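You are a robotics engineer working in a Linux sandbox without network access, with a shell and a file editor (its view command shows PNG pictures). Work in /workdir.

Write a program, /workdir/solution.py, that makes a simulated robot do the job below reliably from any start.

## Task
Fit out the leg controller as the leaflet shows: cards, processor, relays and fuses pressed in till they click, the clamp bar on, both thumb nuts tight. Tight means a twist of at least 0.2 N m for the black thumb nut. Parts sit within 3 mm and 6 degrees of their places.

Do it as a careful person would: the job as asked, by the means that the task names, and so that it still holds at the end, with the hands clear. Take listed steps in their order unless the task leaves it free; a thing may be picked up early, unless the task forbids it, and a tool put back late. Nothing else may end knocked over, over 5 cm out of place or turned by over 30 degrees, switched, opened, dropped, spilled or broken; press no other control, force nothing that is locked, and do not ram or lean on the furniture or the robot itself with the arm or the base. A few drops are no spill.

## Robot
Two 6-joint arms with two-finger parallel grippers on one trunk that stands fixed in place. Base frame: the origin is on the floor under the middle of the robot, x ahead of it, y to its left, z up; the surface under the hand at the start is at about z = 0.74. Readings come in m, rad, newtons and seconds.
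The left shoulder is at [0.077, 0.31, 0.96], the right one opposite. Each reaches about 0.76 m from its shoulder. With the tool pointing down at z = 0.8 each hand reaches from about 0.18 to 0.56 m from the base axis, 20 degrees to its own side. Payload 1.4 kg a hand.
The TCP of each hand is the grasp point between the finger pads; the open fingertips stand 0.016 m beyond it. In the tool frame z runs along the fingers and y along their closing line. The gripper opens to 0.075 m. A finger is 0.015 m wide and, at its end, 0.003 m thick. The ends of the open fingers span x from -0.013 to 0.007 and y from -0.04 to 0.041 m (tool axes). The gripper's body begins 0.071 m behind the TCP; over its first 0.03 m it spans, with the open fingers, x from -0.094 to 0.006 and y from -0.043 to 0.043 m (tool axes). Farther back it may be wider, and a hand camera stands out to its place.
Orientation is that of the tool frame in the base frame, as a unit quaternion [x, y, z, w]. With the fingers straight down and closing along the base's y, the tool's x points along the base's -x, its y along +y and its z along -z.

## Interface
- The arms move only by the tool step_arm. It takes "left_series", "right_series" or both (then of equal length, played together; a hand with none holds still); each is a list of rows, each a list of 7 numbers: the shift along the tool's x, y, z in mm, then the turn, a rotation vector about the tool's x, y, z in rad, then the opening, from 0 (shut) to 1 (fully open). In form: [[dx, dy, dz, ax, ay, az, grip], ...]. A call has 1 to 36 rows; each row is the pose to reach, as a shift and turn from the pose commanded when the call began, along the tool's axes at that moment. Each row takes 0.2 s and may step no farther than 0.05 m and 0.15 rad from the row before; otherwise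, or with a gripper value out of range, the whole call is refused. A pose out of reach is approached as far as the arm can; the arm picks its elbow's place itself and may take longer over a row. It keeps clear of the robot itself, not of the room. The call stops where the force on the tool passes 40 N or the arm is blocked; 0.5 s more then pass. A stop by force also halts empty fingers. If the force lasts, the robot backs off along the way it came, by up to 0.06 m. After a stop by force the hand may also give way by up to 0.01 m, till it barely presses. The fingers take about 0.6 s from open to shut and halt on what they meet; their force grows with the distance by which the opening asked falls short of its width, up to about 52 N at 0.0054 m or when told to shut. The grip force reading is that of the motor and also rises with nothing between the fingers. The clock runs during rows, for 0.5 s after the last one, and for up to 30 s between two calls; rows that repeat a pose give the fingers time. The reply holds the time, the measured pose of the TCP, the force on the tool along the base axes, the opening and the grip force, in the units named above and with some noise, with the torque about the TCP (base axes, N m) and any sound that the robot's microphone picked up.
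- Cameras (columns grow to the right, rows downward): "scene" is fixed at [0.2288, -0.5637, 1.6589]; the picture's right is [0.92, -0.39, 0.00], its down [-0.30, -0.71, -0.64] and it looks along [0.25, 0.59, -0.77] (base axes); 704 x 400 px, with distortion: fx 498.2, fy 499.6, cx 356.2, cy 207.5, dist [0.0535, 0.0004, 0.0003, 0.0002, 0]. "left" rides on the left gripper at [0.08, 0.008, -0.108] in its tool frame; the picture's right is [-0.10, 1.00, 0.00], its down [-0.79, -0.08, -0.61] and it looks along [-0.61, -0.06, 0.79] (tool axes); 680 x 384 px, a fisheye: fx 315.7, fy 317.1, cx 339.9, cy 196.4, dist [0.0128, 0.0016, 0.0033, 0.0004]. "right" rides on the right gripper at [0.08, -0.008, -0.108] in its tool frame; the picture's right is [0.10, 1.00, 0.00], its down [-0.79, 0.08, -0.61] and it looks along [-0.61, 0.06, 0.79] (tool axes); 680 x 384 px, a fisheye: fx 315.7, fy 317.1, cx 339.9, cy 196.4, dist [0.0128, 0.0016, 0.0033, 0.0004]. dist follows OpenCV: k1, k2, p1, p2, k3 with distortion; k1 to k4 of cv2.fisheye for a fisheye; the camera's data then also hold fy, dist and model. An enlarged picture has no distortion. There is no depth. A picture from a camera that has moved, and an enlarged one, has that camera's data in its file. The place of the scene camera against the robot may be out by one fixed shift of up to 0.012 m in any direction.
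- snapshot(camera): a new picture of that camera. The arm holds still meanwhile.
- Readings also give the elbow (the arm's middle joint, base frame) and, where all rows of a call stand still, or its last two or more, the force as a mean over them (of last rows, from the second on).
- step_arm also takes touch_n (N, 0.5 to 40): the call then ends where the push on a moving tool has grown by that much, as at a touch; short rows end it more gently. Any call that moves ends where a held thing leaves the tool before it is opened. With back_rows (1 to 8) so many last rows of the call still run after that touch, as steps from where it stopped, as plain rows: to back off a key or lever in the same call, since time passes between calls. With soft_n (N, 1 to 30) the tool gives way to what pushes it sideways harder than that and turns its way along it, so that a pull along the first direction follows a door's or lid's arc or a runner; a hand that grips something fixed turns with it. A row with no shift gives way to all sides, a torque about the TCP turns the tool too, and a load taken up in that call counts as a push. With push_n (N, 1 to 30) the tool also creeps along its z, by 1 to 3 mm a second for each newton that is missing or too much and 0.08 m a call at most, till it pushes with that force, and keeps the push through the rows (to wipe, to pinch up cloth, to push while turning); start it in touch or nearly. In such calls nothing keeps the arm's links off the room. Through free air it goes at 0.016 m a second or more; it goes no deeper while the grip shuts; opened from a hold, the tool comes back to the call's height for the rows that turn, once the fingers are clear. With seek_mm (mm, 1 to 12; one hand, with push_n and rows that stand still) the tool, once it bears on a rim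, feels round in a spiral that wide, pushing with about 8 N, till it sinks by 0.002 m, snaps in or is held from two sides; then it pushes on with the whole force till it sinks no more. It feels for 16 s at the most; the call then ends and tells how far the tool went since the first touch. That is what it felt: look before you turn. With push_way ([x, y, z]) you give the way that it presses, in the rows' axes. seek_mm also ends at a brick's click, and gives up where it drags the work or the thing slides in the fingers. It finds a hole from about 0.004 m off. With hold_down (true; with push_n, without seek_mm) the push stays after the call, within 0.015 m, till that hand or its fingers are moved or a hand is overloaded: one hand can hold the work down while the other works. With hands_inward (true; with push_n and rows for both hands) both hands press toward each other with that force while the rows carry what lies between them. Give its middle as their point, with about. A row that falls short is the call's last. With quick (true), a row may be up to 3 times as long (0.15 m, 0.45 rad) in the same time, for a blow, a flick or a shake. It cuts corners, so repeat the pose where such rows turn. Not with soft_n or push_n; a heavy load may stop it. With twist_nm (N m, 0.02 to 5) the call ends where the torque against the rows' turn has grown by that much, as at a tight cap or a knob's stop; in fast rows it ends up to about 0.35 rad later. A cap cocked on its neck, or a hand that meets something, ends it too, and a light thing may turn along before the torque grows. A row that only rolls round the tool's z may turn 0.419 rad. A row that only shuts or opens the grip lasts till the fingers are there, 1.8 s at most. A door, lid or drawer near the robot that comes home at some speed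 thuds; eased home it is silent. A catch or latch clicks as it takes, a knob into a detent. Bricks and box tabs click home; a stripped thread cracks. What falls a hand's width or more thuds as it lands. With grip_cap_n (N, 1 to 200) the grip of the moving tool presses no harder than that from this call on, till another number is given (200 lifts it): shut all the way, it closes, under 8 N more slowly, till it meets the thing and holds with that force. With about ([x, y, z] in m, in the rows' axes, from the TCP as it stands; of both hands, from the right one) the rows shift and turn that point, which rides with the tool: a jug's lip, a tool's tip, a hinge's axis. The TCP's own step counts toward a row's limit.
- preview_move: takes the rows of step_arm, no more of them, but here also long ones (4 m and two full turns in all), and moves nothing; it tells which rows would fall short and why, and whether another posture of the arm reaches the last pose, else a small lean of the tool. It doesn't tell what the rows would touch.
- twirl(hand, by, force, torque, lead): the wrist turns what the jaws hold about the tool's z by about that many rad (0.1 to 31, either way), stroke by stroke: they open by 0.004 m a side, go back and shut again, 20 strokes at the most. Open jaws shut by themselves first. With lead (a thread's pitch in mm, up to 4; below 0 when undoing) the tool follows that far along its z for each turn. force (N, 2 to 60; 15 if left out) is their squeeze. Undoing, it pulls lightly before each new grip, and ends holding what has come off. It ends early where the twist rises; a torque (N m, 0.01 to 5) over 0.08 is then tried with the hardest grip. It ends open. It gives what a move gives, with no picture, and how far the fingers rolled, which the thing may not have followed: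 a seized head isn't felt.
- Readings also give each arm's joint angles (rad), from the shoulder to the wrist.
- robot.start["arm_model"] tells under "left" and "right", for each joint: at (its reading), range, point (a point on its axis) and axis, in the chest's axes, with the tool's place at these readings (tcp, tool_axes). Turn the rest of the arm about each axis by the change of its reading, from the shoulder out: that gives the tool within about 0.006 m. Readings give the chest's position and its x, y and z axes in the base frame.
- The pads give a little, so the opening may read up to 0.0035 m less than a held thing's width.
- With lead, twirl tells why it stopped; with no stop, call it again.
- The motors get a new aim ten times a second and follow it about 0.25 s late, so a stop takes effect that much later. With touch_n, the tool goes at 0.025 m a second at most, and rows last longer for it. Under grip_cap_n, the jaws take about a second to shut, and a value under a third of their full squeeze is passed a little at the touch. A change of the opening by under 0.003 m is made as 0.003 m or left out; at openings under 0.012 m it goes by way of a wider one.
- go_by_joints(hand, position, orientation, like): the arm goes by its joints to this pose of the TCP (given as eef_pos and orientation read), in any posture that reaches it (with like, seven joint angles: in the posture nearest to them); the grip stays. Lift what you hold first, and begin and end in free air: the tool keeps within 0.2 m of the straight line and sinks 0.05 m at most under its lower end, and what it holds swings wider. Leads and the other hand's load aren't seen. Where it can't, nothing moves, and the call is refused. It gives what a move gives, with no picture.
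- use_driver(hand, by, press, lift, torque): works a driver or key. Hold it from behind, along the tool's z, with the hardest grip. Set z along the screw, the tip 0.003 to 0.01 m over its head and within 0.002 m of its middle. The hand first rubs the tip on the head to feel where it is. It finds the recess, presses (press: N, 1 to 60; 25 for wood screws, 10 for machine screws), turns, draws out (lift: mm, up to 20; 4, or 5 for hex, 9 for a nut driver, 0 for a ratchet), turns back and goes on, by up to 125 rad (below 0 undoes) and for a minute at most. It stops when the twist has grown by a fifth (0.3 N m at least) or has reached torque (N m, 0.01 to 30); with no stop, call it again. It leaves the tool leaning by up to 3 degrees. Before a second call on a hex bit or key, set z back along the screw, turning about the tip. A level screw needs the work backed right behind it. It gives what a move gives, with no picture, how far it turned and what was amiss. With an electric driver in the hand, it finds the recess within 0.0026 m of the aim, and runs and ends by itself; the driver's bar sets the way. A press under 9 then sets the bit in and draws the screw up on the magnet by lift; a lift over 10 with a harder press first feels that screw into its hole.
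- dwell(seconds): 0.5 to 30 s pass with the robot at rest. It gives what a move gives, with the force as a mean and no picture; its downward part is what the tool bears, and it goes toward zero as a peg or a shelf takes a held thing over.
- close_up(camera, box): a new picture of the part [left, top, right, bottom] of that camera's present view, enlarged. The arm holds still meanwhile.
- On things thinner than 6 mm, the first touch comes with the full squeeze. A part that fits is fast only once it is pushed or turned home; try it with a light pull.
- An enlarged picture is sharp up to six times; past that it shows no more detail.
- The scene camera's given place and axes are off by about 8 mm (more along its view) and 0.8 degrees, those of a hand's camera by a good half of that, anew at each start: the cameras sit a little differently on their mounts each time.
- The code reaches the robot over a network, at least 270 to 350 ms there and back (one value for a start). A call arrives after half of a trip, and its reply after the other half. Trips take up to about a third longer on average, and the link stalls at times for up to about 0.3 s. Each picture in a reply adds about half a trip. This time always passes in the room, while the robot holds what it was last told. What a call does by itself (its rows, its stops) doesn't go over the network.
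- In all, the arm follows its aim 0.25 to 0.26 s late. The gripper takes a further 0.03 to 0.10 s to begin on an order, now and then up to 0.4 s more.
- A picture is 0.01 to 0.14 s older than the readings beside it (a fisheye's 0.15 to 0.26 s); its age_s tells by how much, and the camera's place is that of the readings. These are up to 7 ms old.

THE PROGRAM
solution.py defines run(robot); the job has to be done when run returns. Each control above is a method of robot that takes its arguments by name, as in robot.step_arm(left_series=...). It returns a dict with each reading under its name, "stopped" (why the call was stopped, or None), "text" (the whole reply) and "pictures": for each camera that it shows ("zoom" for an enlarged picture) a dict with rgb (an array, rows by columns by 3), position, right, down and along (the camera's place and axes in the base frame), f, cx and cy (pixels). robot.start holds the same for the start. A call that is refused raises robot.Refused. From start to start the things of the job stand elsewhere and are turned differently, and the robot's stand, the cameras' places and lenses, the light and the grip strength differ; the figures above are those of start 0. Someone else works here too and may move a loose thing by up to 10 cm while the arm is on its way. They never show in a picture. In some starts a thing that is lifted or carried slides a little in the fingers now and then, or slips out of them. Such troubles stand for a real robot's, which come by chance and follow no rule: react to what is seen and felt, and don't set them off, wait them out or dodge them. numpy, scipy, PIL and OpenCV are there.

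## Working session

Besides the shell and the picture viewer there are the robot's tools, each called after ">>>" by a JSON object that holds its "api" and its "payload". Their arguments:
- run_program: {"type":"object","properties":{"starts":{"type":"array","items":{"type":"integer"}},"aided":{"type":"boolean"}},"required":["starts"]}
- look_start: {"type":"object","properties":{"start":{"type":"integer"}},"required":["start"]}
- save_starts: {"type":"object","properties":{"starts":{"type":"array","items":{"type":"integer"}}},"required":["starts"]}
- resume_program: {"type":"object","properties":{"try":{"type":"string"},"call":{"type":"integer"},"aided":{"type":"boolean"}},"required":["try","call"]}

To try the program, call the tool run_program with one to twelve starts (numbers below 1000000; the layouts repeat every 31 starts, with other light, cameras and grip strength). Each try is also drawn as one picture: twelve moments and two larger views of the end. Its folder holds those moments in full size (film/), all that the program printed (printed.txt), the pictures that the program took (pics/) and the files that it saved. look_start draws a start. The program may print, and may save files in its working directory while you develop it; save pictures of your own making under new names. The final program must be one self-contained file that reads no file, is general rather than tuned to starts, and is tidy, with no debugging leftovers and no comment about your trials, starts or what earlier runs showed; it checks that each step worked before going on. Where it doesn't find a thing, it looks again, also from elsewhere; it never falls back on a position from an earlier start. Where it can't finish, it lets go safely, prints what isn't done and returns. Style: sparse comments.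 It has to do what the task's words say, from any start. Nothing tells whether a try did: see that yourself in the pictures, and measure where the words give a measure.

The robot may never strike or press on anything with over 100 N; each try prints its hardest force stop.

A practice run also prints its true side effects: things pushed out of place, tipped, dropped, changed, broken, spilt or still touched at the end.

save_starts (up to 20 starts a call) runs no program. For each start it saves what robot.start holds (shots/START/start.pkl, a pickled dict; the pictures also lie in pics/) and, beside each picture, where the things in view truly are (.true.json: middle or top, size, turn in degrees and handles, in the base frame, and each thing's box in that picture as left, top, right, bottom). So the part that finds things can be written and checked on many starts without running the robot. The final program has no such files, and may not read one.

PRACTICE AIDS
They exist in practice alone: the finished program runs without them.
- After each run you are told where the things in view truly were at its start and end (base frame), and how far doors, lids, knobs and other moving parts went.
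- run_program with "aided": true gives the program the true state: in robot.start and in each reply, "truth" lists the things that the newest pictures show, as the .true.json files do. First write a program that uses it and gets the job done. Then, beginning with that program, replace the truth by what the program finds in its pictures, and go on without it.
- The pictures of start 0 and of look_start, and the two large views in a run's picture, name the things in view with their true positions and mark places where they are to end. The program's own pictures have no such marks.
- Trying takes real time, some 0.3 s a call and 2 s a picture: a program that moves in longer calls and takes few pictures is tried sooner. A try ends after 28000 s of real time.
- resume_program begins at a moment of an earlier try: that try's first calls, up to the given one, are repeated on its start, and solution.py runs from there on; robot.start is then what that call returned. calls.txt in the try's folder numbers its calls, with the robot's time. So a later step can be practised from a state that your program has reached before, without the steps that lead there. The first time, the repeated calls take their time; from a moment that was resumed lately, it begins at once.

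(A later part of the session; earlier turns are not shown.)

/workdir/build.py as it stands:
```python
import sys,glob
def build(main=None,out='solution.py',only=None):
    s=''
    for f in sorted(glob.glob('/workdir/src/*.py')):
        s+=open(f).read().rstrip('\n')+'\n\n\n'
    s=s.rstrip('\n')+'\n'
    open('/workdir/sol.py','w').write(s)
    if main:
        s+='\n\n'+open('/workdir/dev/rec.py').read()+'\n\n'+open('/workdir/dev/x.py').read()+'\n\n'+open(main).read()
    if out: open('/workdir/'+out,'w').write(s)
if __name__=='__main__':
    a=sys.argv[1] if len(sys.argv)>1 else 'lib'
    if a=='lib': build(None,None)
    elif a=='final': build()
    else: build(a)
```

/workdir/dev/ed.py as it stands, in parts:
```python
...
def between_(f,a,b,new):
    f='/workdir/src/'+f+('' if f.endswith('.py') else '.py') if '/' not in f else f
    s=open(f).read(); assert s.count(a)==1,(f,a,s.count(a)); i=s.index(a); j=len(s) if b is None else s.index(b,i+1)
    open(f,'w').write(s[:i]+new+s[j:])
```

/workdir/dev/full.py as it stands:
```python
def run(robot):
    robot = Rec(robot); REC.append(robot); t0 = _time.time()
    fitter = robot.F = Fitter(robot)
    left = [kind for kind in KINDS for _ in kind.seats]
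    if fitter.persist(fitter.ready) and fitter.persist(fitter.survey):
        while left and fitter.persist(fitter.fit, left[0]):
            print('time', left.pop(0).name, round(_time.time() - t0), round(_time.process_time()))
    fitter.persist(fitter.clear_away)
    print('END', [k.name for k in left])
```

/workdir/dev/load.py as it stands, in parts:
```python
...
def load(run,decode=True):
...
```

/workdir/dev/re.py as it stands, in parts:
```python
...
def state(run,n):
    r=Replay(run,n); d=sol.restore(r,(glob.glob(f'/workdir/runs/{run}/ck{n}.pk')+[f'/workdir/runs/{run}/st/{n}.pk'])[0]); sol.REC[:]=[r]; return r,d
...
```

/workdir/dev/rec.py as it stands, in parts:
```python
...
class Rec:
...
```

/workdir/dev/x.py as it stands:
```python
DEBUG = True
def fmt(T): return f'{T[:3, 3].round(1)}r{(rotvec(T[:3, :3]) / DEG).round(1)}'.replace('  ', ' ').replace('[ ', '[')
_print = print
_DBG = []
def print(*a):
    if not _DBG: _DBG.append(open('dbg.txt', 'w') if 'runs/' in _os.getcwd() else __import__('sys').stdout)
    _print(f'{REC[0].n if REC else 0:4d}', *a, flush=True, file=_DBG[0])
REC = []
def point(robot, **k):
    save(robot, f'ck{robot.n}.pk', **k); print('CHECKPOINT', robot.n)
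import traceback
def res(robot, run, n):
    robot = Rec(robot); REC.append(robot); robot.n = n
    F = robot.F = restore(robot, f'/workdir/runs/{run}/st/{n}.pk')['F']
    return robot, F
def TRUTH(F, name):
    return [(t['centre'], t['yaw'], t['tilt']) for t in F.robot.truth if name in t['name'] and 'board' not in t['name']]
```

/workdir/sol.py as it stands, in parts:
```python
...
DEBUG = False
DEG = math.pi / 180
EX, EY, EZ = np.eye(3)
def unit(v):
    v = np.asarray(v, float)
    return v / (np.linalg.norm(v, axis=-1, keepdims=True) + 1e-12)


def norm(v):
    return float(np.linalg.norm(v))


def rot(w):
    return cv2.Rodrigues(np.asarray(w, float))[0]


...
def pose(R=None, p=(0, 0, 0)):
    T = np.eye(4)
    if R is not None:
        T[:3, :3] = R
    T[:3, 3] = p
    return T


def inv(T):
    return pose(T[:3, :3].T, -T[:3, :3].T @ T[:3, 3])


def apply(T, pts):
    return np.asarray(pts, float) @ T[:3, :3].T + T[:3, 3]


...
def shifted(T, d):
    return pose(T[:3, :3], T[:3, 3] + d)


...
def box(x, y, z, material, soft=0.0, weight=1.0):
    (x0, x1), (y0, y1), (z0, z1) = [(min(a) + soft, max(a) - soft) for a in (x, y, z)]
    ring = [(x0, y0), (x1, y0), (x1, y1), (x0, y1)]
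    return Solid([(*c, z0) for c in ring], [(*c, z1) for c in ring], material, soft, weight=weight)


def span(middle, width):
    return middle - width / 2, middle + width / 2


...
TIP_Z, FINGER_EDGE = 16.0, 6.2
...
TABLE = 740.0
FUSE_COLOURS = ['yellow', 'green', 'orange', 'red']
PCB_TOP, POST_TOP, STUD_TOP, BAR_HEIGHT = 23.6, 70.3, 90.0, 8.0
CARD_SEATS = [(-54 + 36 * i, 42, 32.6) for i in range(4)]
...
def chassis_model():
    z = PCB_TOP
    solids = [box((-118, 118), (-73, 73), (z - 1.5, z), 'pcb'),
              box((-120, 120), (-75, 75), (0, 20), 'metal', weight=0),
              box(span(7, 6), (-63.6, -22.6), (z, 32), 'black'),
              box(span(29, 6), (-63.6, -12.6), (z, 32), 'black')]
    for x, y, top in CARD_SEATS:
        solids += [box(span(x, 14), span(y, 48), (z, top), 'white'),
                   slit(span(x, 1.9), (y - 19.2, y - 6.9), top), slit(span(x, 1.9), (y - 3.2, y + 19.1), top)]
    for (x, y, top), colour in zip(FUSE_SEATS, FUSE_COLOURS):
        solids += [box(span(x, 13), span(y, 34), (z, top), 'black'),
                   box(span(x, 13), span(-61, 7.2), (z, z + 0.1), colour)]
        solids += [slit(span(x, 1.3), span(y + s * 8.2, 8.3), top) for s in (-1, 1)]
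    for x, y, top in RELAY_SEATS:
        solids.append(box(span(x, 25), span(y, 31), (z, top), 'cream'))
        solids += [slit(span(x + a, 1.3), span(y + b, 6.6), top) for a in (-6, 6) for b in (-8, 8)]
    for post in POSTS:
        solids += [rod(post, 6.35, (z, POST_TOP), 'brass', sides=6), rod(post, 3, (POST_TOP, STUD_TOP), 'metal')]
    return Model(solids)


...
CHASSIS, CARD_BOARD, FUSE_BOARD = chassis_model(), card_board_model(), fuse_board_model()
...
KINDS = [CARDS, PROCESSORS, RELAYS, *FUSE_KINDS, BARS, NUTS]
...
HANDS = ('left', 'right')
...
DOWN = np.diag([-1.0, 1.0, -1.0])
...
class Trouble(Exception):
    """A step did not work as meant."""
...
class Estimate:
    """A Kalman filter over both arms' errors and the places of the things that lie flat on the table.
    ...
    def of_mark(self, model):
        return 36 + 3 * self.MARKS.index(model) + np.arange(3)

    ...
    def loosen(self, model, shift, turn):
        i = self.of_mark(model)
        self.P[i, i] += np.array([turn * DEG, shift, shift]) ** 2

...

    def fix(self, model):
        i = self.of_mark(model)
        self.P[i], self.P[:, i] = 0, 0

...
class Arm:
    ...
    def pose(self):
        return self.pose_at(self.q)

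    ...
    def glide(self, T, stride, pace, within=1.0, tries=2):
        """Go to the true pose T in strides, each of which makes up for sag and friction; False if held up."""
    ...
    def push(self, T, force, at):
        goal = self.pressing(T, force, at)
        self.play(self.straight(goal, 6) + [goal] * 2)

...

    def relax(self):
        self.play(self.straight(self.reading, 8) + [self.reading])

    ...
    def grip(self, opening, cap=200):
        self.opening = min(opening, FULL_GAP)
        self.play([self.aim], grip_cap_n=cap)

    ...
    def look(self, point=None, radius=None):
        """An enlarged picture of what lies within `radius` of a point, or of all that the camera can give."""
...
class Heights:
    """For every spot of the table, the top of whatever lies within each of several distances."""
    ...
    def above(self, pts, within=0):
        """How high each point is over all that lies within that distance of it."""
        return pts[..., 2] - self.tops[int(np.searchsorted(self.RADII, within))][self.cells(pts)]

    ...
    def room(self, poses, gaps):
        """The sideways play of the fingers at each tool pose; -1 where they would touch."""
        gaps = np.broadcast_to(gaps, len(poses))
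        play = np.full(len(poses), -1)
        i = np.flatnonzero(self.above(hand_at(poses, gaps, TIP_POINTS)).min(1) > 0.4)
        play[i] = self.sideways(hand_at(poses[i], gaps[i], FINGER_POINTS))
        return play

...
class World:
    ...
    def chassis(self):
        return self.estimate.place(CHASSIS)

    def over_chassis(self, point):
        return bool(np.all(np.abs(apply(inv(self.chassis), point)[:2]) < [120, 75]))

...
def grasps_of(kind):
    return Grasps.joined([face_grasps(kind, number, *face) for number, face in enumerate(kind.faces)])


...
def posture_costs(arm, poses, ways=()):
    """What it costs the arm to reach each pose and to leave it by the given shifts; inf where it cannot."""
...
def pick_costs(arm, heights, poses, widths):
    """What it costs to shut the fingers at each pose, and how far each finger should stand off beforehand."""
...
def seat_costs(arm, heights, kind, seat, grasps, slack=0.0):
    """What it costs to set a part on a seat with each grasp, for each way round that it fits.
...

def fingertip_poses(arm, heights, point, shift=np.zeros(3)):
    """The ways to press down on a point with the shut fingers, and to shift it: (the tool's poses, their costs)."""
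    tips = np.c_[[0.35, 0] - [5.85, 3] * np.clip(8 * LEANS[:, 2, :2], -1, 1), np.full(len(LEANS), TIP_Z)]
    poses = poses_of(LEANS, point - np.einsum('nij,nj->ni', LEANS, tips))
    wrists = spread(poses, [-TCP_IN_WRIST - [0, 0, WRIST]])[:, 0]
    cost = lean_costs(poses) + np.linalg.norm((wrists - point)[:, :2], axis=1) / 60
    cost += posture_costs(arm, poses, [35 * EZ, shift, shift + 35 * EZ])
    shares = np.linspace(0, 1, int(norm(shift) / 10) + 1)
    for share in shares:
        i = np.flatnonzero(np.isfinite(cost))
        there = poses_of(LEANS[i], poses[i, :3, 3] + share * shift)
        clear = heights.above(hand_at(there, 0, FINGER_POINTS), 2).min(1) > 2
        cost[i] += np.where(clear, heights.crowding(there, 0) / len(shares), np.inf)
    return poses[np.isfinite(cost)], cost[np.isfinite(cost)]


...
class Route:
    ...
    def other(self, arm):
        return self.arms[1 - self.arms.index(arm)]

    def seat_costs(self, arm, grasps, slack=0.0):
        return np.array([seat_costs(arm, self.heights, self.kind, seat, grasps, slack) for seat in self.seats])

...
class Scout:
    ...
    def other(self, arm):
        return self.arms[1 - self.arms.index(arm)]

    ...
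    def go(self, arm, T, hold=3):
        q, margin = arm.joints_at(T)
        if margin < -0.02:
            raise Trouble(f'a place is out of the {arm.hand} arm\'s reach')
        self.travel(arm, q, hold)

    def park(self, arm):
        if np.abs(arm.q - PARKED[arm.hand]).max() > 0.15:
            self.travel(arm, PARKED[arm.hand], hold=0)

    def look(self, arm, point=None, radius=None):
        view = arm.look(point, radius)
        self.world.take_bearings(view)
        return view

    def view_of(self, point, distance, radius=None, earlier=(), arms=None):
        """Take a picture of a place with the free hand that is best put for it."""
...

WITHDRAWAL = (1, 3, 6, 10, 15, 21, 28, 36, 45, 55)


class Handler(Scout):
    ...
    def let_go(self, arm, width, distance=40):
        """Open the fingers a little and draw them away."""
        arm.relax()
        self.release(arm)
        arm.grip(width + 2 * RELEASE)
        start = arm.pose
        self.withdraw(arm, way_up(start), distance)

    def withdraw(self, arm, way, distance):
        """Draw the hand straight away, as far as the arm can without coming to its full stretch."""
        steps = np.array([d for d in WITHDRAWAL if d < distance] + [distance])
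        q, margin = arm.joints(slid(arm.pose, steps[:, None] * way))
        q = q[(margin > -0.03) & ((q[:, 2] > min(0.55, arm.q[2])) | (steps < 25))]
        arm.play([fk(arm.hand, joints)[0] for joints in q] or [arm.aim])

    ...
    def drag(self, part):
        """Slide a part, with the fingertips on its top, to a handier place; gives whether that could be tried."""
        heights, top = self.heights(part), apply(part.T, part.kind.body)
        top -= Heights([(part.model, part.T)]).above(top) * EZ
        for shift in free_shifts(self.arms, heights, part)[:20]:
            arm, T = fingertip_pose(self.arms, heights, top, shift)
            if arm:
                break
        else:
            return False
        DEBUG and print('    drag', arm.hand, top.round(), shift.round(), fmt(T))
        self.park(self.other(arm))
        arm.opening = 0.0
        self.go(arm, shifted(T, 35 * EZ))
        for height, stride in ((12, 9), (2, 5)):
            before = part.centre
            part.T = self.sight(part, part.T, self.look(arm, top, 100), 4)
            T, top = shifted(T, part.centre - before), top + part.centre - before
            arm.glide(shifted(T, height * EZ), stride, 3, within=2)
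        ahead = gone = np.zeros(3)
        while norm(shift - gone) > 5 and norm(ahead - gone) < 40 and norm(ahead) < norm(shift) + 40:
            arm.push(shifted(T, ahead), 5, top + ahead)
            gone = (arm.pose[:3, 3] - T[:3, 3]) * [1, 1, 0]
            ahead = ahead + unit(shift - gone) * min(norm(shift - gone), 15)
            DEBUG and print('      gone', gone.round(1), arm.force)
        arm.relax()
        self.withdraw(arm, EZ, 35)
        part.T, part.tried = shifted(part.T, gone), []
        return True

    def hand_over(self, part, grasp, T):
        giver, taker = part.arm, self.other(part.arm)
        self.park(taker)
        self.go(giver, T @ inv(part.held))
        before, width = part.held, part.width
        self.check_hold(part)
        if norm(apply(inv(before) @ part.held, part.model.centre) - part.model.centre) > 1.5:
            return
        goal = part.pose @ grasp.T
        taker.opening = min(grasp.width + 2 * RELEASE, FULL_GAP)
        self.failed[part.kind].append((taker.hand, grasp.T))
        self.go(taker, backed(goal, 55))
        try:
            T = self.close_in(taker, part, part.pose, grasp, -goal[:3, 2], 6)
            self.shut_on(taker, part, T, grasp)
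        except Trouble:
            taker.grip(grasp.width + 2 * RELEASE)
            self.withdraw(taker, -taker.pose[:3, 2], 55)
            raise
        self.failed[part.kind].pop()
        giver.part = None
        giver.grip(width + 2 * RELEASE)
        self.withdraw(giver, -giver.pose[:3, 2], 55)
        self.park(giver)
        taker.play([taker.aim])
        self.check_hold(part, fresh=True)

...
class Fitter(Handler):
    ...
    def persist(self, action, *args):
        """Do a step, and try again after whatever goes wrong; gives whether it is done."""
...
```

```bash
cd /workdir && export OMP_NUM_THREADS=1 OPENBLAS_NUM_THREADS=1 && cat > dev/f3.py <<'EOF'
from dev.off import *
import json
class A0(Arm):
    def __init__(s,hand): s.hand=hand; s.estimate=Estimate(); s.slack=0
arms=[A0(h) for h in HANDS]
def costs(C):
    things=[(CHASSIS,C)]; out=[]
    for k in KINDS:
        for seat in k.seats:
            H=Heights(things)
            out.append(min(seat_costs(a,H,k,C@seat,grasps_of(k)).min() for a in arms))
            things.append((k.model,C@seat))
    return np.array(out)
for s in (4,20):
    T=json.load(open(f'shots/{s}/pics/000_scene.true.json')); T=T if isinstance(T,list) else T['things']
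    for t in T: print('   ',t['name'],np.round(np.array(t['centre'])*1000),t.get('yaw'),t.get('size'))
    c=[t for t in T if 'chassis' in t['name']][0]; C=pose(rot(EZ*c['yaw']*DEG),[c['centre'][0]*1000,c['centre'][1]*1000,TABLE])
    for a,d in [(0,0)]+[(a,d) for a in (-35,0,35) for d in (20,35)]:
        sh=d*rot(EZ*a*DEG)@-EX
        print(s,sh.round(),costs(shifted(C,sh)).round(1))
EOF
time python3 -m dev.f3
```

```text
    leg controller chassis [566. 139. 785.] -89.0 [0.24, 0.15, 0.09]
    orange clamp bar [539. 425. 763.] -91.0 [0.22, 0.02, 0.008]
    purple motor card [474. 507. 775.] -91.0 [0.013, 0.044, 0.046]
    purple motor card [474. 451. 775.] -91.0 [0.013, 0.044, 0.046]
    purple motor card [465. 295. 752.] -88.0 [0.013, 0.044, 0.046]
    purple motor card [416. 353. 752.] -1.0 [0.013, 0.044, 0.046]
    yellow blade fuse [ 412. -252.  749.] 168.0 [0.009, 0.029, 0.032]
    green blade fuse [531. -20. 755.] -112.0 [0.009, 0.029, 0.032]
    orange blade fuse [591. -96. 755.] -112.0 [0.009, 0.029, 0.032]
    red blade fuse [449.  -2. 755.] 90.0 [0.009, 0.029, 0.032]
    blue power relay [ 599. -237.  762.] -97.0 [0.022, 0.028, 0.035]
    blue power relay [ 470. -184.  762.] -78.0 [0.022, 0.028, 0.035]
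    red processor module [514. -93. 764.] 134.0 [0.028, 0.054, 0.023]
    black thumb nut [475. 573. 753.] 9.0 [0.026, 0.026, 0.015]
    black thumb nut [598. 461. 758.] -143.0 [0.026, 0.026, 0.015]
    motor card board [531. 425. 753.] -91.0 [0.25, 0.2, 0.027]
4 [0. 0. 0.] [ 1.9  1.9  2.1  2.5  0.2  0.7  1.   0.2  0.2  0.2  0.2 23.1  2.2  5.1]
4 [-16.  11.   0.] [1.9 1.9 1.9 2.  0.2 0.3 0.7 0.2 0.2 0.2 0.2 inf 1.8 3.8]
4 [-29.  20.   0.] [1.4 1.7 1.9 1.9 0.1 0.3 0.3 0.2 0.2 0.2 0.2 7.4 1.4 2.5]
4 [-20.   0.   0.] [1.9 1.9 1.9 2.  0.2 0.3 0.8 0.2 0.2 0.2 0.2 inf 1.6 4.2]
4 [-35.   0.   0.] [1.4 1.7 1.9 1.9 0.2 0.3 0.3 0.2 0.2 0.2 0.2 4.6 1.1 2.6]
4 [-16. -11.   0.] [1.9 1.9 1.9 2.3 0.3 0.4 1.  0.3 0.2 0.2 0.2 inf 1.6 4.9]
4 [-29. -20.   0.] [1.7 1.9 1.9 2.  0.6 0.3 0.9 0.2 0.2 0.2 0.2 6.4 1.5 4.5]
    leg controller chassis [507. -76. 785.] 170.0 [0.24, 0.15, 0.09]
    orange clamp bar [551. 228. 763.] -80.0 [0.22, 0.02, 0.008]
    purple motor card [472. 297. 775.] -80.0 [0.013, 0.044, 0.046]
    purple motor card [482. 242. 775.] -80.0 [0.013, 0.044, 0.046]
    purple motor card [503. 211. 774.] -49.0 [0.013, 0.044, 0.046]
    purple motor card [500. 132. 775.] -80.0 [0.013, 0.044, 0.046]
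    yellow blade fuse [ 563. -204.  755.] 123.0 [0.009, 0.029, 0.032]
    green blade fuse [ 513. -322.  755.] 8.0 [0.009, 0.029, 0.032]
    orange blade fuse [ 394. -236.  744.] -177.0 [0.009, 0.029, 0.032]
    red blade fuse [ 445. -266.  755.] 84.0 [0.009, 0.029, 0.032]
    blue power relay [ 437. -452.  762.] -115.0 [0.022, 0.028, 0.035]
    blue power relay [ 609. -472.  751.] 10.0 [0.022, 0.028, 0.035]
    red processor module [ 544. -249.  764.] -88.0 [0.028, 0.054, 0.023]
    black thumb nut [602. 277. 758.] -27.0 [0.026, 0.026, 0.015]
    black thumb nut [626. 119. 758.] 171.0 [0.026, 0.026, 0.015]
    fuse and relay board [ 522. -322.  753.] -88.0 [0.25, 0.2, 0.027]
20 [0. 0. 0.] [ 0.8  0.6  0.5  0.5  0.7  0.3  0.1  1.1  1.6  3.2 13.1  0.4  1.9  1. ]
20 [-16.  11.   0.] [0.5 0.6 0.5 0.5 0.6 0.3 0.1 1.1 1.5 2.  7.2 0.4 1.9 1. ]
20 [-29.  20.   0.] [0.5 0.6 0.5 0.5 0.6 0.3 0.1 1.1 1.2 1.8 4.6 0.4 1.9 1. ]
20 [-20.   0.   0.] [0.5 0.6 0.5 0.5 0.6 0.2 0.1 1.1 1.3 1.7 3.8 0.4 1.9 1. ]
20 [-35.   0.   0.] [0.5 0.5 0.5 0.5 0.6 0.1 0.1 0.7 1.1 1.5 1.6 0.4 1.9 1. ]
20 [-16. -11.   0.] [0.5 0.6 0.5 0.5 0.6 0.1 0.1 1.1 1.3 1.6 3.1 0.4 1.9 1. ]
20 [-29. -20.   0.] [0.5 0.5 0.5 0.5 0.6 0.1 0.1 0.5 1.1 1.5 1.6 0.4 1.9 1. ]
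real	1m21.982s
user	1m18.503s
sys	0m2.661s
```

>>> {"api": "look_start", "payload": {"start": 4}}

```text
clock: 0.0
left_eef_pos: [0.2402, 0.4855, 0.9652]
left_orientation: [-0.001, 1.0, 0.006, 0.001]
left_contact_force: [0.0, 0.2, 0.0]
left_wrist_torque: [0.03, 0.02, -0.01]
left_finger_gap: 0.0749
left_grasp_force: 0.0
left_joint angles: [-0.686, 0.066, 0.0, 1.815, 1.251, 1.58, -0.686]
left_elbow: [0.0891, 0.3239, 1.223]
right_eef_pos: [0.2814, -0.4378, 0.9644]
right_orientation: [0.001, 1.0, -0.004, -0.002]
right_contact_force: [-0.3, 0.3, 0.9]
right_wrist_torque: [-0.03, -0.02, 0.0]
right_finger_gap: 0.0749
right_grasp_force: 0.0
right_joint angles: [-0.473, 0.103, 0.0, 1.778, 1.258, 1.581, -0.471]
right_elbow: [0.102, -0.3218, 1.223]
chest position: [-0.0001, 0.0001, 0.9599]
chest axes: [[1.0, 0.0, 0.0], [0.0, 1.0, 0.0], [0.0, 0.0, 1.0]]
pictures: runs/056_start4/pics/000_scene.png, runs/056_start4/pics/000_right.png, runs/056_start4/pics/000_left.png
```

View /workdir/runs/056_start4/pics/000_scene.png

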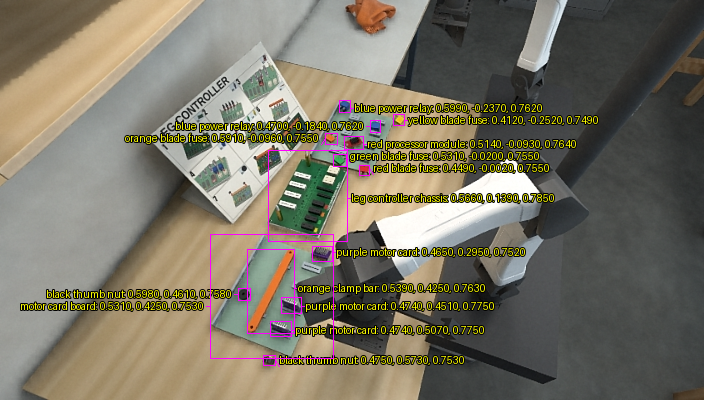

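```bash
cd /workdir && cat > dev/e1.py <<'EOF'
from dev.ed import *
sub('40_arm', """    def relax(self):
""", """    def tow(self, T, shift, force, at):
        \"\"\"Lead the tool on from the pose T against whatever drags at it, pushing down; gives how far it has gone.\"\"\"
        ahead = gone = np.zeros(3)
        while norm(shift - gone) > 4 and norm(ahead - gone) < 40 and norm(ahead) < norm(shift) + 40:
            self.push(shifted(T, ahead), force, at + ahead)
            gone = (self.pose[:3, 3] - T[:3, 3]) * [1, 1, 0]
            ahead = ahead + unit(shift - gone) * min(norm(shift - gone), 15)
            DEBUG and print('      gone', gone.round(1), self.force, fmt(inv(T) @ self.pose))
        self.relax()
        return gone

    def relax(self):
""")
between_('65_hands', "        ahead = gone = np.zeros(3)\n", "        self.withdraw(arm, EZ, 35)\n        part.T, part.tried", "        gone = arm.tow(T, shift, 5, top)\n")
sub('55_grasps', """def fingertip_poses(arm""", """def hardest_seat(arms, chassis):
    \"\"\"What the seat costs that is hardest to reach when its turn has come.\"\"\"
    things, costs = [(CHASSIS, chassis)], []
    for kind in KINDS:
        for seat in chassis @ kind.seats:
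            heights = Heights(things)
            costs.append(min(seat_costs(arm, heights, kind, seat, grasps_of(kind)).min() for arm in arms))
            things.append((kind.model, seat))
    DEBUG and print('  seats', np.round(costs, 1))
    return max(costs)


def slot_grip(arms, heights, chassis, shift):
    \"\"\"The best way to take the chassis by an empty card slot and to shift it: (arm, the tool's pose).\"\"\"
    poses = []
    for (x, y, _), along, turn, lean in itertools.product(CARD_SEATS, (-14, 0, 14), (90, -90), range(-30, 31, 15)):
        R = rot(EZ * turn * DEG) @ rot(EY * lean * DEG) @ DOWN
        poses.append(pose(R, [x, y + along, PCB_TOP + 2 + 5.85 * abs(R[2, 0])] - R @ [0.35, 0, TIP_Z]))
    poses = chassis @ poses
    levers = np.abs(np.cross(poses[:, :3, 3] - chassis[:3, 3], unit(shift))[:, 2])
    costs = np.array([pick_costs(arm, heights, poses, np.full(len(poses), SLOT_WIDTH))[0] + levers / 15 +
                      posture_costs(arm, poses, [shift, shift + 45 * EZ]) for arm in arms])
    k, i = np.unravel_index(costs.argmin(), costs.shape)
    if np.isinf(costs[k, i]):
        raise Trouble('the chassis cannot be gripped')
    return arms[k], poses[i]


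def fingertip_poses(arm""")
sub('25_things', "PCB_TOP, POST_TOP, STUD_TOP, BAR_HEIGHT = 23.6, 70.3, 90.0, 8.0", "PCB_TOP, POST_TOP, STUD_TOP, BAR_HEIGHT, SLOT_WIDTH = 23.6, 70.3, 90.0, 8.0, 14.0")
sub('25_things', "box(span(x, 14), span(y, 48), (z, top), 'white')", "box(span(x, SLOT_WIDTH), span(y, 48), (z, top), 'white')")
sub('65_hands', """    def hand_over(self, part, grasp, T):
""", """    def handy_place(self):
        \"\"\"Where the chassis should stand: a little nearer if a seat is hard to reach and there is room.\"\"\"
        world, worst = self.world, hardest_seat(self.arms, self.world.chassis)
        options = [(worst - 3, world.chassis)]
        if worst > 7:
            beside = Heights(world.things([CHASSIS, *(p for p in world.parts if world.over_chassis(p.centre))]))
            wire = apply(world.chassis, CHASSIS.wire(4.0)) + EZ
            for shift in [d * rot(EZ * a * DEG) @ -EX for d in (MOST_SLIDE, MOST_SLIDE / 2) for a in (0, -25, 25)]:
                if all(beside.above(wire + share * shift, 5).min() > 0 for share in (0.5, 0.75, 1)):
                    T = shifted(world.chassis, shift)
                    options.append((hardest_seat(self.arms, T) + 0.05 * norm(shift), T))
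        return min(options, key=lambda option: option[0])[1][:3, 3]

    def slide_chassis(self, place):
        \"\"\"Draw the chassis to a place by one of its card slots.\"\"\"
        world = self.world
        for _ in range(3):
            start = world.chassis
            if norm(place - start[:3, 3]) < 6:
                return
            riders = [p for p in world.parts if world.over_chassis(p.centre)]
            arm, T = slot_grip(self.arms, self.heights(), start, place - start[:3, 3])
            DEBUG and print('  slide', arm.hand, (place - start[:3, 3]).round(1), fmt(T), fmt(inv(start) @ T))
            self.park(self.other(arm))
            arm.opening = SLOT_WIDTH + 10
            self.go(arm, shifted(T, 45 * EZ))
            for height, stride in ((22, 13), (0, 8)):
                self.look(arm, T[:3, 3], 100)
                arm.glide(shifted(T, height * EZ), stride, 4, within=1.5)
            arm.grip(0)
            DEBUG and print('    shut', round(arm.gap, 1))
            if SLOT_WIDTH - 3.6 < arm.gap < SLOT_WIDTH + 0.5:
                world.estimate.slide(arm.tow(arm.pose, place - start[:3, 3], 0, T[:3, 3]))
            self.let_go(arm, SLOT_WIDTH)
            views = []
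            for _ in range(3):
                views.append(self.view_of(world.chassis[:3, 3], 280, earlier=views))
            for part in riders:
                part.T = world.chassis @ inv(start) @ part.T
            DEBUG and print('    slid', fmt(start), fmt(world.chassis))

    def hand_over(self, part, grasp, T):
""")
sub('65_hands', "WITHDRAWAL = (1, 3, 6, 10, 15, 21, 28, 36, 45, 55)\n", "WITHDRAWAL = (1, 3, 6, 10, 15, 21, 28, 36, 45, 55)\nMOST_SLIDE = 38.0\n")
sub('40_arm', """    def fix(self, model):
""", """    def slide(self, shift):
        self.touched = True
        self.x[self.of_mark(CHASSIS)[1:]] += shift[:2]
        self.loosen(CHASSIS, 5, 3)

    def fix(self, model):
""")
EOF
python3 -m dev.e1 && cat > dev/p4.py <<'EOF'
def run(robot):
    robot = Rec(robot); REC.append(robot)
    F = robot.F = Fitter(robot)
    F.persist(F.ready); F.persist(F.survey)
    print('before', TRUTH(F, 'chassis'))
    place = F.handy_place()
    F.persist(F.slide_chassis, place)
    print('after', TRUTH(F, 'chassis'))
    F.persist(F.clear_away)
EOF
python3 build.py dev/p4.py
```

```text
(no output)
```

>>> {"api": "run_program", "payload": {"starts": [20,4], "aided": true}}

```text
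start 20: the program ran to its end; ended at 284 s after 130 calls; force stops 0; side effects: none; picture: runs/057_start20/film.png
truly, at the start (base frame, m): leg controller chassis middle [0.507, -0.076, 0.785], turned 170.0 degrees; orange clamp bar middle [0.551, 0.228, 0.763], turned -80.0 degrees; purple motor card middle [0.472, 0.297, 0.775], turned -80.0 degrees; purple motor card middle [0.482, 0.242, 0.775], turned -80.0 degrees; purple motor card middle [0.503, 0.211, 0.774], turned -49.0 degrees; purple motor card middle [0.5, 0.132, 0.775], turned -80.0 degrees; yellow blade fuse middle [0.563, -0.204, 0.755], turned 123.0 degrees; green blade fuse middle [0.513, -0.322, 0.755], turned 8.0 degrees; orange blade fuse middle [0.394, -0.236, 0.744], turned -177.0 degrees; red blade fuse middle [0.445, -0.266, 0.755], turned 84.0 degrees; blue power relay middle [0.437, -0.452, 0.762], turned -115.0 degrees; blue power relay middle [0.609, -0.472, 0.751], turned 10.0 degrees; red processor module middle [0.544, -0.249, 0.764], turned -88.0 degrees; black thumb nut middle [0.602, 0.277, 0.758], turned -27.0 degrees; black thumb nut middle [0.626, 0.119, 0.758], turned 171.0 degrees; fuse and relay board middle [0.522, -0.322, 0.753], turned -88.0 degrees
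truly, at the end (base frame, m): leg controller chassis middle [0.507, -0.076, 0.785], turned 170.0 degrees; orange clamp bar middle [0.551, 0.228, 0.763], turned -80.0 degrees; purple motor card middle [0.472, 0.297, 0.775], turned -80.0 degrees; purple motor card middle [0.482, 0.242, 0.775], turned -80.0 degrees; purple motor card middle [0.503, 0.211, 0.774], turned -49.0 degrees; purple motor card middle [0.5, 0.132, 0.775], turned -80.0 degrees; yellow blade fuse middle [0.563, -0.204, 0.755], turned 123.0 degrees; green blade fuse middle [0.513, -0.322, 0.755], turned 8.0 degrees; orange blade fuse middle [0.394, -0.236, 0.744], turned -177.0 degrees; red blade fuse middle [0.445, -0.266, 0.755], turned 84.0 degrees; blue power relay middle [0.437, -0.452, 0.762], turned -115.0 degrees; blue power relay middle [0.609, -0.472, 0.751], turned 10.0 degrees; red processor module middle [0.544, -0.249, 0.764], turned -88.0 degrees; black thumb nut middle [0.602, 0.277, 0.758], turned -27.0 degrees; black thumb nut middle [0.626, 0.119, 0.758], turned 171.0 degrees; fuse and relay board middle [0.522, -0.322, 0.753], turned -88.0 degrees

start 4: the program ran to its end; ended at 153 s after 62 calls; force stops 0; side effects: none; picture: runs/057_start4/film.png
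truly, at the start (base frame, m): leg controller chassis middle [0.566, 0.139, 0.785], turned -89.0 degrees; orange clamp bar middle [0.539, 0.425, 0.763], turned -91.0 degrees; purple motor card middle [0.474, 0.507, 0.775], turned -91.0 degrees; purple motor card middle [0.474, 0.451, 0.775], turned -91.0 degrees; purple motor card middle [0.465, 0.295, 0.752], turned -88.0 degrees; purple motor card middle [0.416, 0.353, 0.752], turned -1.0 degrees; yellow blade fuse middle [0.412, -0.252, 0.749], turned 168.0 degrees; green blade fuse middle [0.531, -0.02, 0.755], turned -112.0 degrees; orange blade fuse middle [0.591, -0.096, 0.755], turned -112.0 degrees; red blade fuse middle [0.449, -0.002, 0.755], turned 90.0 degrees; blue power relay middle [0.599, -0.237, 0.762], turned -97.0 degrees; blue power relay middle [0.47, -0.184, 0.762], turned -78.0 degrees; red processor module middle [0.514, -0.093, 0.764], turned 134.0 degrees; black thumb nut middle [0.475, 0.573, 0.753], turned 9.0 degrees; black thumb nut middle [0.598, 0.461, 0.758], turned -143.0 degrees; motor card board middle [0.531, 0.425, 0.753], turned -91.0 degrees
truly, at the end (base frame, m): leg controller chassis middle [0.552, 0.14, 0.785], turned -89.0 degrees; orange clamp bar middle [0.539, 0.425, 0.763], turned -91.0 degrees; purple motor card middle [0.474, 0.507, 0.775], turned -91.0 degrees; purple motor card middle [0.474, 0.451, 0.775], turned -91.0 degrees; purple motor card middle [0.465, 0.295, 0.752], turned -88.0 degrees; purple motor card middle [0.416, 0.353, 0.752], turned -1.0 degrees; yellow blade fuse middle [0.412, -0.252, 0.749], turned 168.0 degrees; green blade fuse middle [0.531, -0.02, 0.755], turned -112.0 degrees; orange blade fuse middle [0.591, -0.096, 0.755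], turned -112.0 degrees; red blade fuse middle [0.449, -0.002, 0.755], turned 90.0 degrees; blue power relay middle [0.599, -0.237, 0.762], turned -97.0 degrees; blue power relay middle [0.47, -0.184, 0.762], turned -79.0 degrees; red processor module middle [0.514, -0.093, 0.764], turned 135.0 degrees; black thumb nut middle [0.475, 0.573, 0.753], turned 9.0 degrees; black thumb nut middle [0.598, 0.461, 0.758], turned -143.0 degrees; motor card board middle [0.531, 0.425, 0.753], turned -91.0 degrees
```

```bash
cd /workdir && for s in 20 4; do grep -v "cand\|holder" runs/057_start$s/dbg.txt | cut -c1-190; done
```

```text
  35 before [([0.507, -0.076, 0.785], 170.0, 0)]
  35   seats [ 0.8  0.6  0.5  0.5  0.6  0.3  0.1  1.1  1.5  3.  13.   0.4  1.9  1. ]
  35   seats [0.5 0.5 0.5 0.5 0.6 0.1 0.1 0.5 1.1 1.5 1.5 0.4 1.9 1. ]
  35   seats [0.5 0.6 0.5 0.5 0.6 0.1 0.1 1.  1.1 1.5 2.6 0.4 1.9 1. ]
  35   seats [0.5 0.6 0.5 0.5 0.6 0.2 0.1 1.1 1.3 1.6 3.8 0.4 1.9 1. ]
  35   seats [0.5 0.6 0.5 0.5 0.6 0.3 0.1 1.1 1.4 1.9 5.4 0.4 1.9 1. ]
  35   seats [0.5 0.6 0.5 0.5 0.6 0.1 0.1 1.  1.2 1.5 3.2 0.4 1.9 1. ]
  35   slide right [-38.   0.   0.] [491.6 -99.4 782.7]r[-108.7 128.  14.3] [18. 31.8 42.7]r[119.3 119.3 -15.7]
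  45     shut 13.6
  46       gone [0.  0.1 0. ] [ 1.86  0.71 -0.08] [-0.2 -0. -0.3]r[-0. -0. -0.]
  47       gone [-1.2  0.5  0. ] [ 7.38  1.82 -0.99] [-0.5 1.2 -0.6]r[2.1 -1.3 -0.1]
  48       gone [-3.5  0.5  0. ] [ 9.17  0.88 -2.48] [-0.2 3.5 -1.1]r[4.5 -2.4 -0.5]
  58     slid [514.5 -71. 740. ]r[0.  0. 170.7] [514.2 -71.3 740. ]r[0.  0. 170.7]
  58   slide right [-37.7   0.3   0. ] [456.4 -89.8 781.6]r[116.5 -137.2  -0. ] [54. 27.7 41.6]r[127.3 127.3  0. ]
  58 TROUBLE Trouble the right arm has no free way 
  60   slide right [-37.7   0.3   0. ] [456.4 -89.8 781.6]r[116.5 -137.2  -0. ] [54. 27.7 41.6]r[127.3 127.3  0. ]
  70     shut 14.0
  71       gone [-0.2 -0.1  0. ] [-3.25 -1.88 -0.44] [0.2 0.2 -0.1]r[-0. 0. -0.]
  72       gone [-1.8 -0.3  0. ] [ 7.53  2.07 -0.38] [0.6 1.8 -0.6]r[1.5 -1.  0.3]
  73       gone [-3.5  0.1  0. ] [ 9.26  0.91 -1.43] [0.5 3.5 -0.7]r[4.2 -1.9 0.3]
  83     slid [514.2 -71.3 740. ]r[0.  0. 170.7] [514.4 -71.4 740. ]r[0.  0. 170.7]
  83   slide right [-37.9   0.5   0. ] [492.2 -95.8 781.6]r[116.5 -137.2  -0. ] [18. 27.6 41.6]r[127.3 127.3  0. ]
  92     shut 14.0
  93       gone [0.2 0.2 0. ] [-2.91 -2.04 -0.42] [-0.2 -0.2 -0.1]r[0. 0. 0.]
  94       gone [-1.8  0.2  0. ] [ 6.49  1.36 -0.48] [0.1 1.8 -0.2]r[1.8 -1.5 0.3]
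  95       gone [-3.3  0.7  0. ] [10.15  2.05 -1.78] [-0.1 3.4 -0.5]r[4.4 -2.3 0.5]
 105     slid [514.4 -71.4 740. ]r[0.  0. 170.7] [514.3 -71.4 740. ]r[0.  0. 170.7]
 105   slide right [-37.8   0.5   0. ] [492. -95.8 781.6]r[116.5 -137.2  -0. ] [18. 27.6 41.6]r[127.3 127.3  0. ]
 116     shut 14.0
 117       gone [ 0.1 -0.3 -0. ] [-0.08  0.47 -0.61] [0.3 -0.1 0. ]r[0.1 0.1 0. ]
 118       gone [-1.8 -0.2  0. ] [ 8.58  2.75 -0.55] [0.5 1.8 -0.1]r[1.9 -1.4 0.3]
 119       gone [-3.8  0.3  0. ] [10.96  2.13 -1.79] [0.3 3.8 -0.9]r[4.5 -2.2 0.5]
 129     slid [514.3 -71.4 740. ]r[0.  0. 170.7] [514.2 -71.3 740. ]r[0.  0. 170.7]
 129 after [([0.507, -0.076, 0.785], 170.0, 0)]
  34 before [([0.566, 0.139, 0.785], -89.0, 0)]
  34   seats [1.9 1.9 2.  2.3 0.2 0.5 1.  0.2 0.2 0.2 0.2 inf 2.1 5.1]
  34   seats [1.7 1.9 1.9 1.9 0.2 0.3 0.6 0.2 0.2 0.2 0.2 8.5 1.4 3.3]
  34   seats [1.7 1.9 1.9 1.9 0.2 0.3 0.5 0.2 0.2 0.2 0.2 inf 1.5 3.1]
  34   seats [ 1.8  1.9  1.9  2.   0.3  0.3  0.8  0.2  0.2  0.2  0.2 10.   1.5  4.3]
  34   slide left [-19.   0.   0.] [595.1 123.9 782.6]r[-1.8 150.  0.5] [18. 34.3 42.6]r[-110.4 110.4  29.6]
  34       way [19. -7.]
  47     shut 13.8
  48       gone [0.1 0.3 0. ] [-1.88  0.4   0.08] [-0.2 0.3 -0.1]r[-0.1 -0.  0.1]
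  49       gone [-1.  -0.2  0. ] [ 8.6  -2.11 -2.  ] [0.4 -0.2 -1.3]r[0.4 -2.5 -0.3]
  50       gone [-5.3 -0.7  0. ] [11.53 -2.27 -5.24] [4.2 -0.6 -3.4]r[0.7 -5. -0.6]
  51       gone [-17.   -0.1   0. ] [10.23 -1.73 -5.73] [14.4 0.3 -9.1]r[0.6 -5.4 -0.8]
  61     slid [560.3 141. 740. ]r[0.  0. -88.6] [546.4 141.9 740. ]r[0.  0. -88.3]
  61 after [([0.552, 0.14, 0.785], -89.0, 0)]
```

```bash
cd /workdir && export OMP_NUM_THREADS=1 OPENBLAS_NUM_THREADS=1 && python3 build.py && cat dev/re.py && ls runs/057_start4/st | sort -n | tr '\n' ' ' && cat > dev/t1.py <<'EOF'
from dev.re import *
r,d=state('057_start4',33); F=d['F']; W=F.world
import glob
n=sorted(int(f.split('/')[-1][:-3]) for f in glob.glob('runs/057_start4/st/*.pk'))
r,d=state('057_start4',[k for k in n if k>34][0]); F=d['F']; W=F.world
for m,T in W.things(): print([k for k,v in globals().items() if v is m][:1], fmt(T))
beside = Heights(W.things([CHASSIS, *(p for p in W.parts if W.over_chassis(p.centre))]))
wire = apply(W.chassis, CHASSIS.wire(4.0)) + EZ
for s in (19,28,38):
    a=beside.above(wire+[-s,0,0],5); print(s,a.min(),wire[a.argmin()]+[-s,0,0])
EOF
python3 -m dev.t1
```

```text
from dev.vis import *
import sol,glob,io,pickle
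exec(open('/workdir/dev/rec.py').read().replace("class Rec:","class Rec:"),sol.__dict__); exec(open('/workdir/dev/x.py').read(),sol.__dict__)
class Replay:
    def __init__(s,run,n):
        s.L=[e for e in load(run,False) if e[1]!='note']; s.n=n; s.start=s.L[0][3]
    def __getattr__(s,name):
        def call(**k):
            s.n+=1; e=s.L[s.n]; assert e[0]==s.n and e[1]==name,(s.n,e[1],name)
            for p in e[3].get('pictures',{}).values(): rgb(p)
            return e[3]
        return call
def runname(p): return glob.glob(f'/workdir/runs/{p}')[0].split('/')[-1]
def state(run,n):
    r=Replay(run,n); d=sol.restore(r,(glob.glob(f'/workdir/runs/{run}/ck{n}.pk')+[f'/workdir/runs/{run}/st/{n}.pk'])[0]); sol.REC[:]=[r]; return r,d
fmt=sol.fmt
1.pk 3.pk 6.pk 8.pk 10.pk 12.pk 14.pk 16.pk 18.pk 21.pk 23.pk 25.pk 27.pk 29.pk 31.pk 33.pk 35.pk 40.pk 56.pk 58.pk 60.pk ['CHASSIS'] [560.3 141. 740. ]r[0.  0. -88.6]
['FUSE_BOARD'] [520.2 -125.3 740. ]r[0.  0. -89.7]
['CARD_BOARD'] [524.8 426.7 740. ]r[-0.  -0. -90.5]
['LEAFLET'] [693.2 84.4 737.1]r[-0. -0.6 -9.4]
['BAR'] [532.8 426.6 760.3]r[-2. -2. 89.4]
['CARD'] [467.5 511.5 760.7]r[0.7  0.5 -90.9]
['CARD'] [466.9 455. 760.6]r[0.2  0.1 -90.7]
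['CARD'] [409.3 369.5 754.8]r[82.  50.6 -54.5]
['CARD'] [458. 311. 756.3]r[89.7 -85.3 58.6]
['m'] [443.5  5.2 754.8]r[74.2 -63.6 74.8]
['PROCESSOR'] [510.2 -90.4 758.2]r[-1.3 -0.6 134.8]
['RELAY'] [467.1 -189.6 761.8]r[-76.4 63.8 76. ]
['RELAY'] [597.3 -226.8 762.8]r[77.9 62.5 -77.9]
['m'] [585.1 -97.4 754.6]r[-81.3 -55. -85.9]
['m'] [523.8 -22.2 755.8]r[-52.5 76.4 52.1]
['m'] [412.7 -250.9 747.6]r[-10.7 -103.5  -8.3]
['NUT'] [593.7 462.6 749.2]r[3.1 -7.3 -45.7]
['NUT'] [469.2 566.7 754.7]r[-86.3 29.3 43.6]
19 1.0 [463.45 259.19 741.  ]
28 1.0 [454.45 259.19 741.  ]
38 -13.87335205078125 [450.24  19.26 741.  ]
```

```bash
cd /workdir && cat > dev/e1.py <<'EOF'
from dev.ed import *
between_('65_hands', "    def handy_place(self):\n", "    def hand_over(self, part, grasp, T):\n", '''    @functools.cached_property
    def handy_place(self):
        """Where the chassis should stand: a little nearer if a seat is hard to reach and there is room."""
        world, worst = self.world, hardest_seat(self.arms, self.world.chassis)
        options = [(worst - 3, world.chassis)]
        if worst > 7:
            fixed = Heights(world.things([CHASSIS, *world.parts]))
            loose = Heights([(p.model, p.T) for p in world.parts if not world.over_chassis(p.centre)])
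            wire = apply(world.chassis, CHASSIS.wire(4.0)) + EZ
            for a in (0, -10, 10, -25, 25):
                shift = rot(EZ * a * DEG) @ [-MOST_SLIDE, 0, 0]
                way, T = wire + np.linspace(0.3, 1, 5)[:, None, None] * shift, shifted(world.chassis, shift)
                if fixed.above(way, 2).min() > 0:
                    options.append((hardest_seat(self.arms, T) + 3 * (loose.above(way, 3).min() < 0), T))
        return min(options, key=lambda option: option[0])[1][:3, 3]

    def slide_chassis(self):
        """Draw the chassis to its handy place by one of its card slots."""
        world = self.world
        for _ in range(3):
            start, shift = world.chassis, self.handy_place - world.chassis[:3, 3]
            if norm(shift) < 7:
                return
            riders = [p for p in world.parts if world.over_chassis(p.centre)]
            arm, grip = slot_grip(self.arms, self.heights(), start, shift)
            DEBUG and print('  slide', arm.hand, shift.round(1), fmt(grip))
            self.park(self.other(arm))
            arm.opening = SLOT_WIDTH + 10
            self.go(arm, shifted(start @ grip, 45 * EZ))
            for height, stride in ((22, 13), (0, 8)):
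                self.look(arm, (start @ grip)[:3, 3], 100)
                arm.glide(shifted(world.chassis @ grip, height * EZ), stride, 4, within=1.5)
            arm.grip(0)
            DEBUG and print('    shut', round(arm.gap, 1))
            if SLOT_WIDTH - 3.6 < arm.gap < SLOT_WIDTH + 0.5:
                T = arm.pose
                try:
                    arm.tow(T, shift, -4, T[:3, 3], lead=75)
                finally:
                    world.estimate.slide((arm.pose - T)[:2, 3])
            self.let_go(arm, SLOT_WIDTH)
            views = []
            for _ in range(3):
                views.append(self.view_of(world.chassis[:3, 3], 280, earlier=views))
            for part in riders:
                part.T = world.chassis @ inv(start) @ part.T
            DEBUG and print('    slid', fmt(start), fmt(world.chassis))

''')
sub('40_arm', "def tow(self, T, shift, force, at):", "def tow(self, T, shift, force, at, lead=40):")
sub('40_arm', "norm(ahead - gone) < 40 and norm(ahead) < norm(shift) + 40:", "norm(ahead - gone) < lead and norm(ahead) < norm(shift) + lead:")
sub('40_arm', "[1:]] += shift[:2]", "[1:]] += shift")
sub('55_grasps', "    return arms[k], poses[i]\n", "    return arms[k], inv(chassis) @ poses[i]\n")
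sub('55_grasps', "and to shift it: (arm, the tool's pose).\"\"\"\n    poses = []", "and to shift it: (arm, the tool's pose on it).\"\"\"\n    poses = []")
sub('80_run', """        while left and""", """        fitter.persist(fitter.slide_chassis)
        while left and""")
sub('/workdir/dev/full.py', """        while left and""", """        fitter.persist(fitter.slide_chassis)
        while left and""")
sub('/workdir/dev/p4.py', """    place = F.handy_place()
    F.persist(F.slide_chassis, place)""", """    F.persist(F.slide_chassis)""")
EOF
python3 -m dev.e1 && python3 build.py dev/p4.py
```

```text
(no output)
```

>>> {"api": "run_program", "payload": {"starts": [20,4], "aided": true}}

```text
start 20: the program ran to its end; ended at 160 s after 63 calls; force stops 0; side effects: none; picture: runs/058_start20/film.png
truly, at the start (base frame, m): leg controller chassis middle [0.507, -0.076, 0.785], turned 170.0 degrees; orange clamp bar middle [0.551, 0.228, 0.763], turned -80.0 degrees; purple motor card middle [0.472, 0.297, 0.775], turned -80.0 degrees; purple motor card middle [0.482, 0.242, 0.775], turned -80.0 degrees; purple motor card middle [0.503, 0.211, 0.774], turned -49.0 degrees; purple motor card middle [0.5, 0.132, 0.775], turned -80.0 degrees; yellow blade fuse middle [0.563, -0.204, 0.755], turned 123.0 degrees; green blade fuse middle [0.513, -0.322, 0.755], turned 8.0 degrees; orange blade fuse middle [0.394, -0.236, 0.744], turned -177.0 degrees; red blade fuse middle [0.445, -0.266, 0.755], turned 84.0 degrees; blue power relay middle [0.437, -0.452, 0.762], turned -115.0 degrees; blue power relay middle [0.609, -0.472, 0.751], turned 10.0 degrees; red processor module middle [0.544, -0.249, 0.764], turned -88.0 degrees; black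 thumb nut middle [0.602, 0.277, 0.758], turned -27.0 degrees; black thumb nut middle [0.626, 0.119, 0.758], turned 171.0 degrees; fuse and relay board middle [0.522, -0.322, 0.753], turned -88.0 degrees
truly, at the end (base frame, m): leg controller chassis middle [0.474, -0.076, 0.785], turned 169.0 degrees; orange clamp bar middle [0.551, 0.228, 0.763], turned -80.0 degrees; purple motor card middle [0.472, 0.297, 0.775], turned -80.0 degrees; purple motor card middle [0.482, 0.242, 0.775], turned -80.0 degrees; purple motor card middle [0.503, 0.211, 0.774], turned -49.0 degrees; purple motor card middle [0.5, 0.132, 0.775], turned -80.0 degrees; yellow blade fuse middle [0.563, -0.204, 0.755], turned 123.0 degrees; green blade fuse middle [0.513, -0.322, 0.755], turned 8.0 degrees; orange blade fuse middle [0.394, -0.236, 0.744], turned -177.0 degrees; red blade fuse middle [0.445, -0.266, 0.755], turned 84.0 degrees; blue power relay middle [0.437, -0.452, 0.762], turned -115.0 degrees; blue power relay middle [0.609, -0.472, 0.751], turned 10.0 degrees; red processor module middle [0.544, -0.249, 0.764], turned -88.0 degrees; black thumb nut middle [0.602, 0.277, 0.758], turned -27.0 degrees; black thumb nut middle [0.626, 0.119, 0.758], turned 171.0 degrees; fuse and relay board middle [0.522, -0.322, 0.753], turned -88.0 degrees

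start 4: the program ran to its end; ended at 151 s after 59 calls; force stops 0; side effects: none; picture: runs/058_start4/film.png
truly, at the start (base frame, m): leg controller chassis middle [0.566, 0.139, 0.785], turned -89.0 degrees; orange clamp bar middle [0.539, 0.425, 0.763], turned -91.0 degrees; purple motor card middle [0.474, 0.507, 0.775], turned -91.0 degrees; purple motor card middle [0.474, 0.451, 0.775], turned -91.0 degrees; purple motor card middle [0.465, 0.295, 0.752], turned -88.0 degrees; purple motor card middle [0.416, 0.353, 0.752], turned -1.0 degrees; yellow blade fuse middle [0.412, -0.252, 0.749], turned 168.0 degrees; green blade fuse middle [0.531, -0.02, 0.755], turned -112.0 degrees; orange blade fuse middle [0.591, -0.096, 0.755], turned -112.0 degrees; red blade fuse middle [0.449, -0.002, 0.755], turned 90.0 degrees; blue power relay middle [0.599, -0.237, 0.762], turned -97.0 degrees; blue power relay middle [0.47, -0.184, 0.762], turned -78.0 degrees; red processor module middle [0.514, -0.093, 0.764], turned 134.0 degrees; black thumb nut middle [0.475, 0.573, 0.753], turned 9.0 degrees; black thumb nut middle [0.598, 0.461, 0.758], turned -143.0 degrees; motor card board middle [0.531, 0.425, 0.753], turned -91.0 degrees
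truly, at the end (base frame, m): leg controller chassis middle [0.53, 0.146, 0.785], turned -89.0 degrees; orange clamp bar middle [0.539, 0.425, 0.763], turned -91.0 degrees; purple motor card middle [0.474, 0.507, 0.775], turned -91.0 degrees; purple motor card middle [0.474, 0.451, 0.775], turned -91.0 degrees; purple motor card middle [0.465, 0.295, 0.752], turned -88.0 degrees; purple motor card middle [0.416, 0.353, 0.752], turned -1.0 degrees; yellow blade fuse middle [0.412, -0.252, 0.749], turned 168.0 degrees; green blade fuse middle [0.531, -0.02, 0.755], turned -112.0 degrees; orange blade fuse middle [0.591, -0.096, 0.755], turned -112.0 degrees; red blade fuse middle [0.449, -0.002, 0.755], turned 90.0 degrees; blue power relay middle [0.599, -0.237, 0.762], turned -97.0 degrees; blue power relay middle [0.47, -0.184, 0.762], turned -79.0 degrees; red processor module middle [0.514, -0.093, 0.764], turned 135.0 degrees; black thumb nut middle [0.475, 0.573, 0.753], turned 9.0 degrees; black thumb nut middle [0.598, 0.461, 0.758], turned -143.0 degrees; motor card board middle [0.531, 0.425, 0.753], turned -91.0 degrees
```

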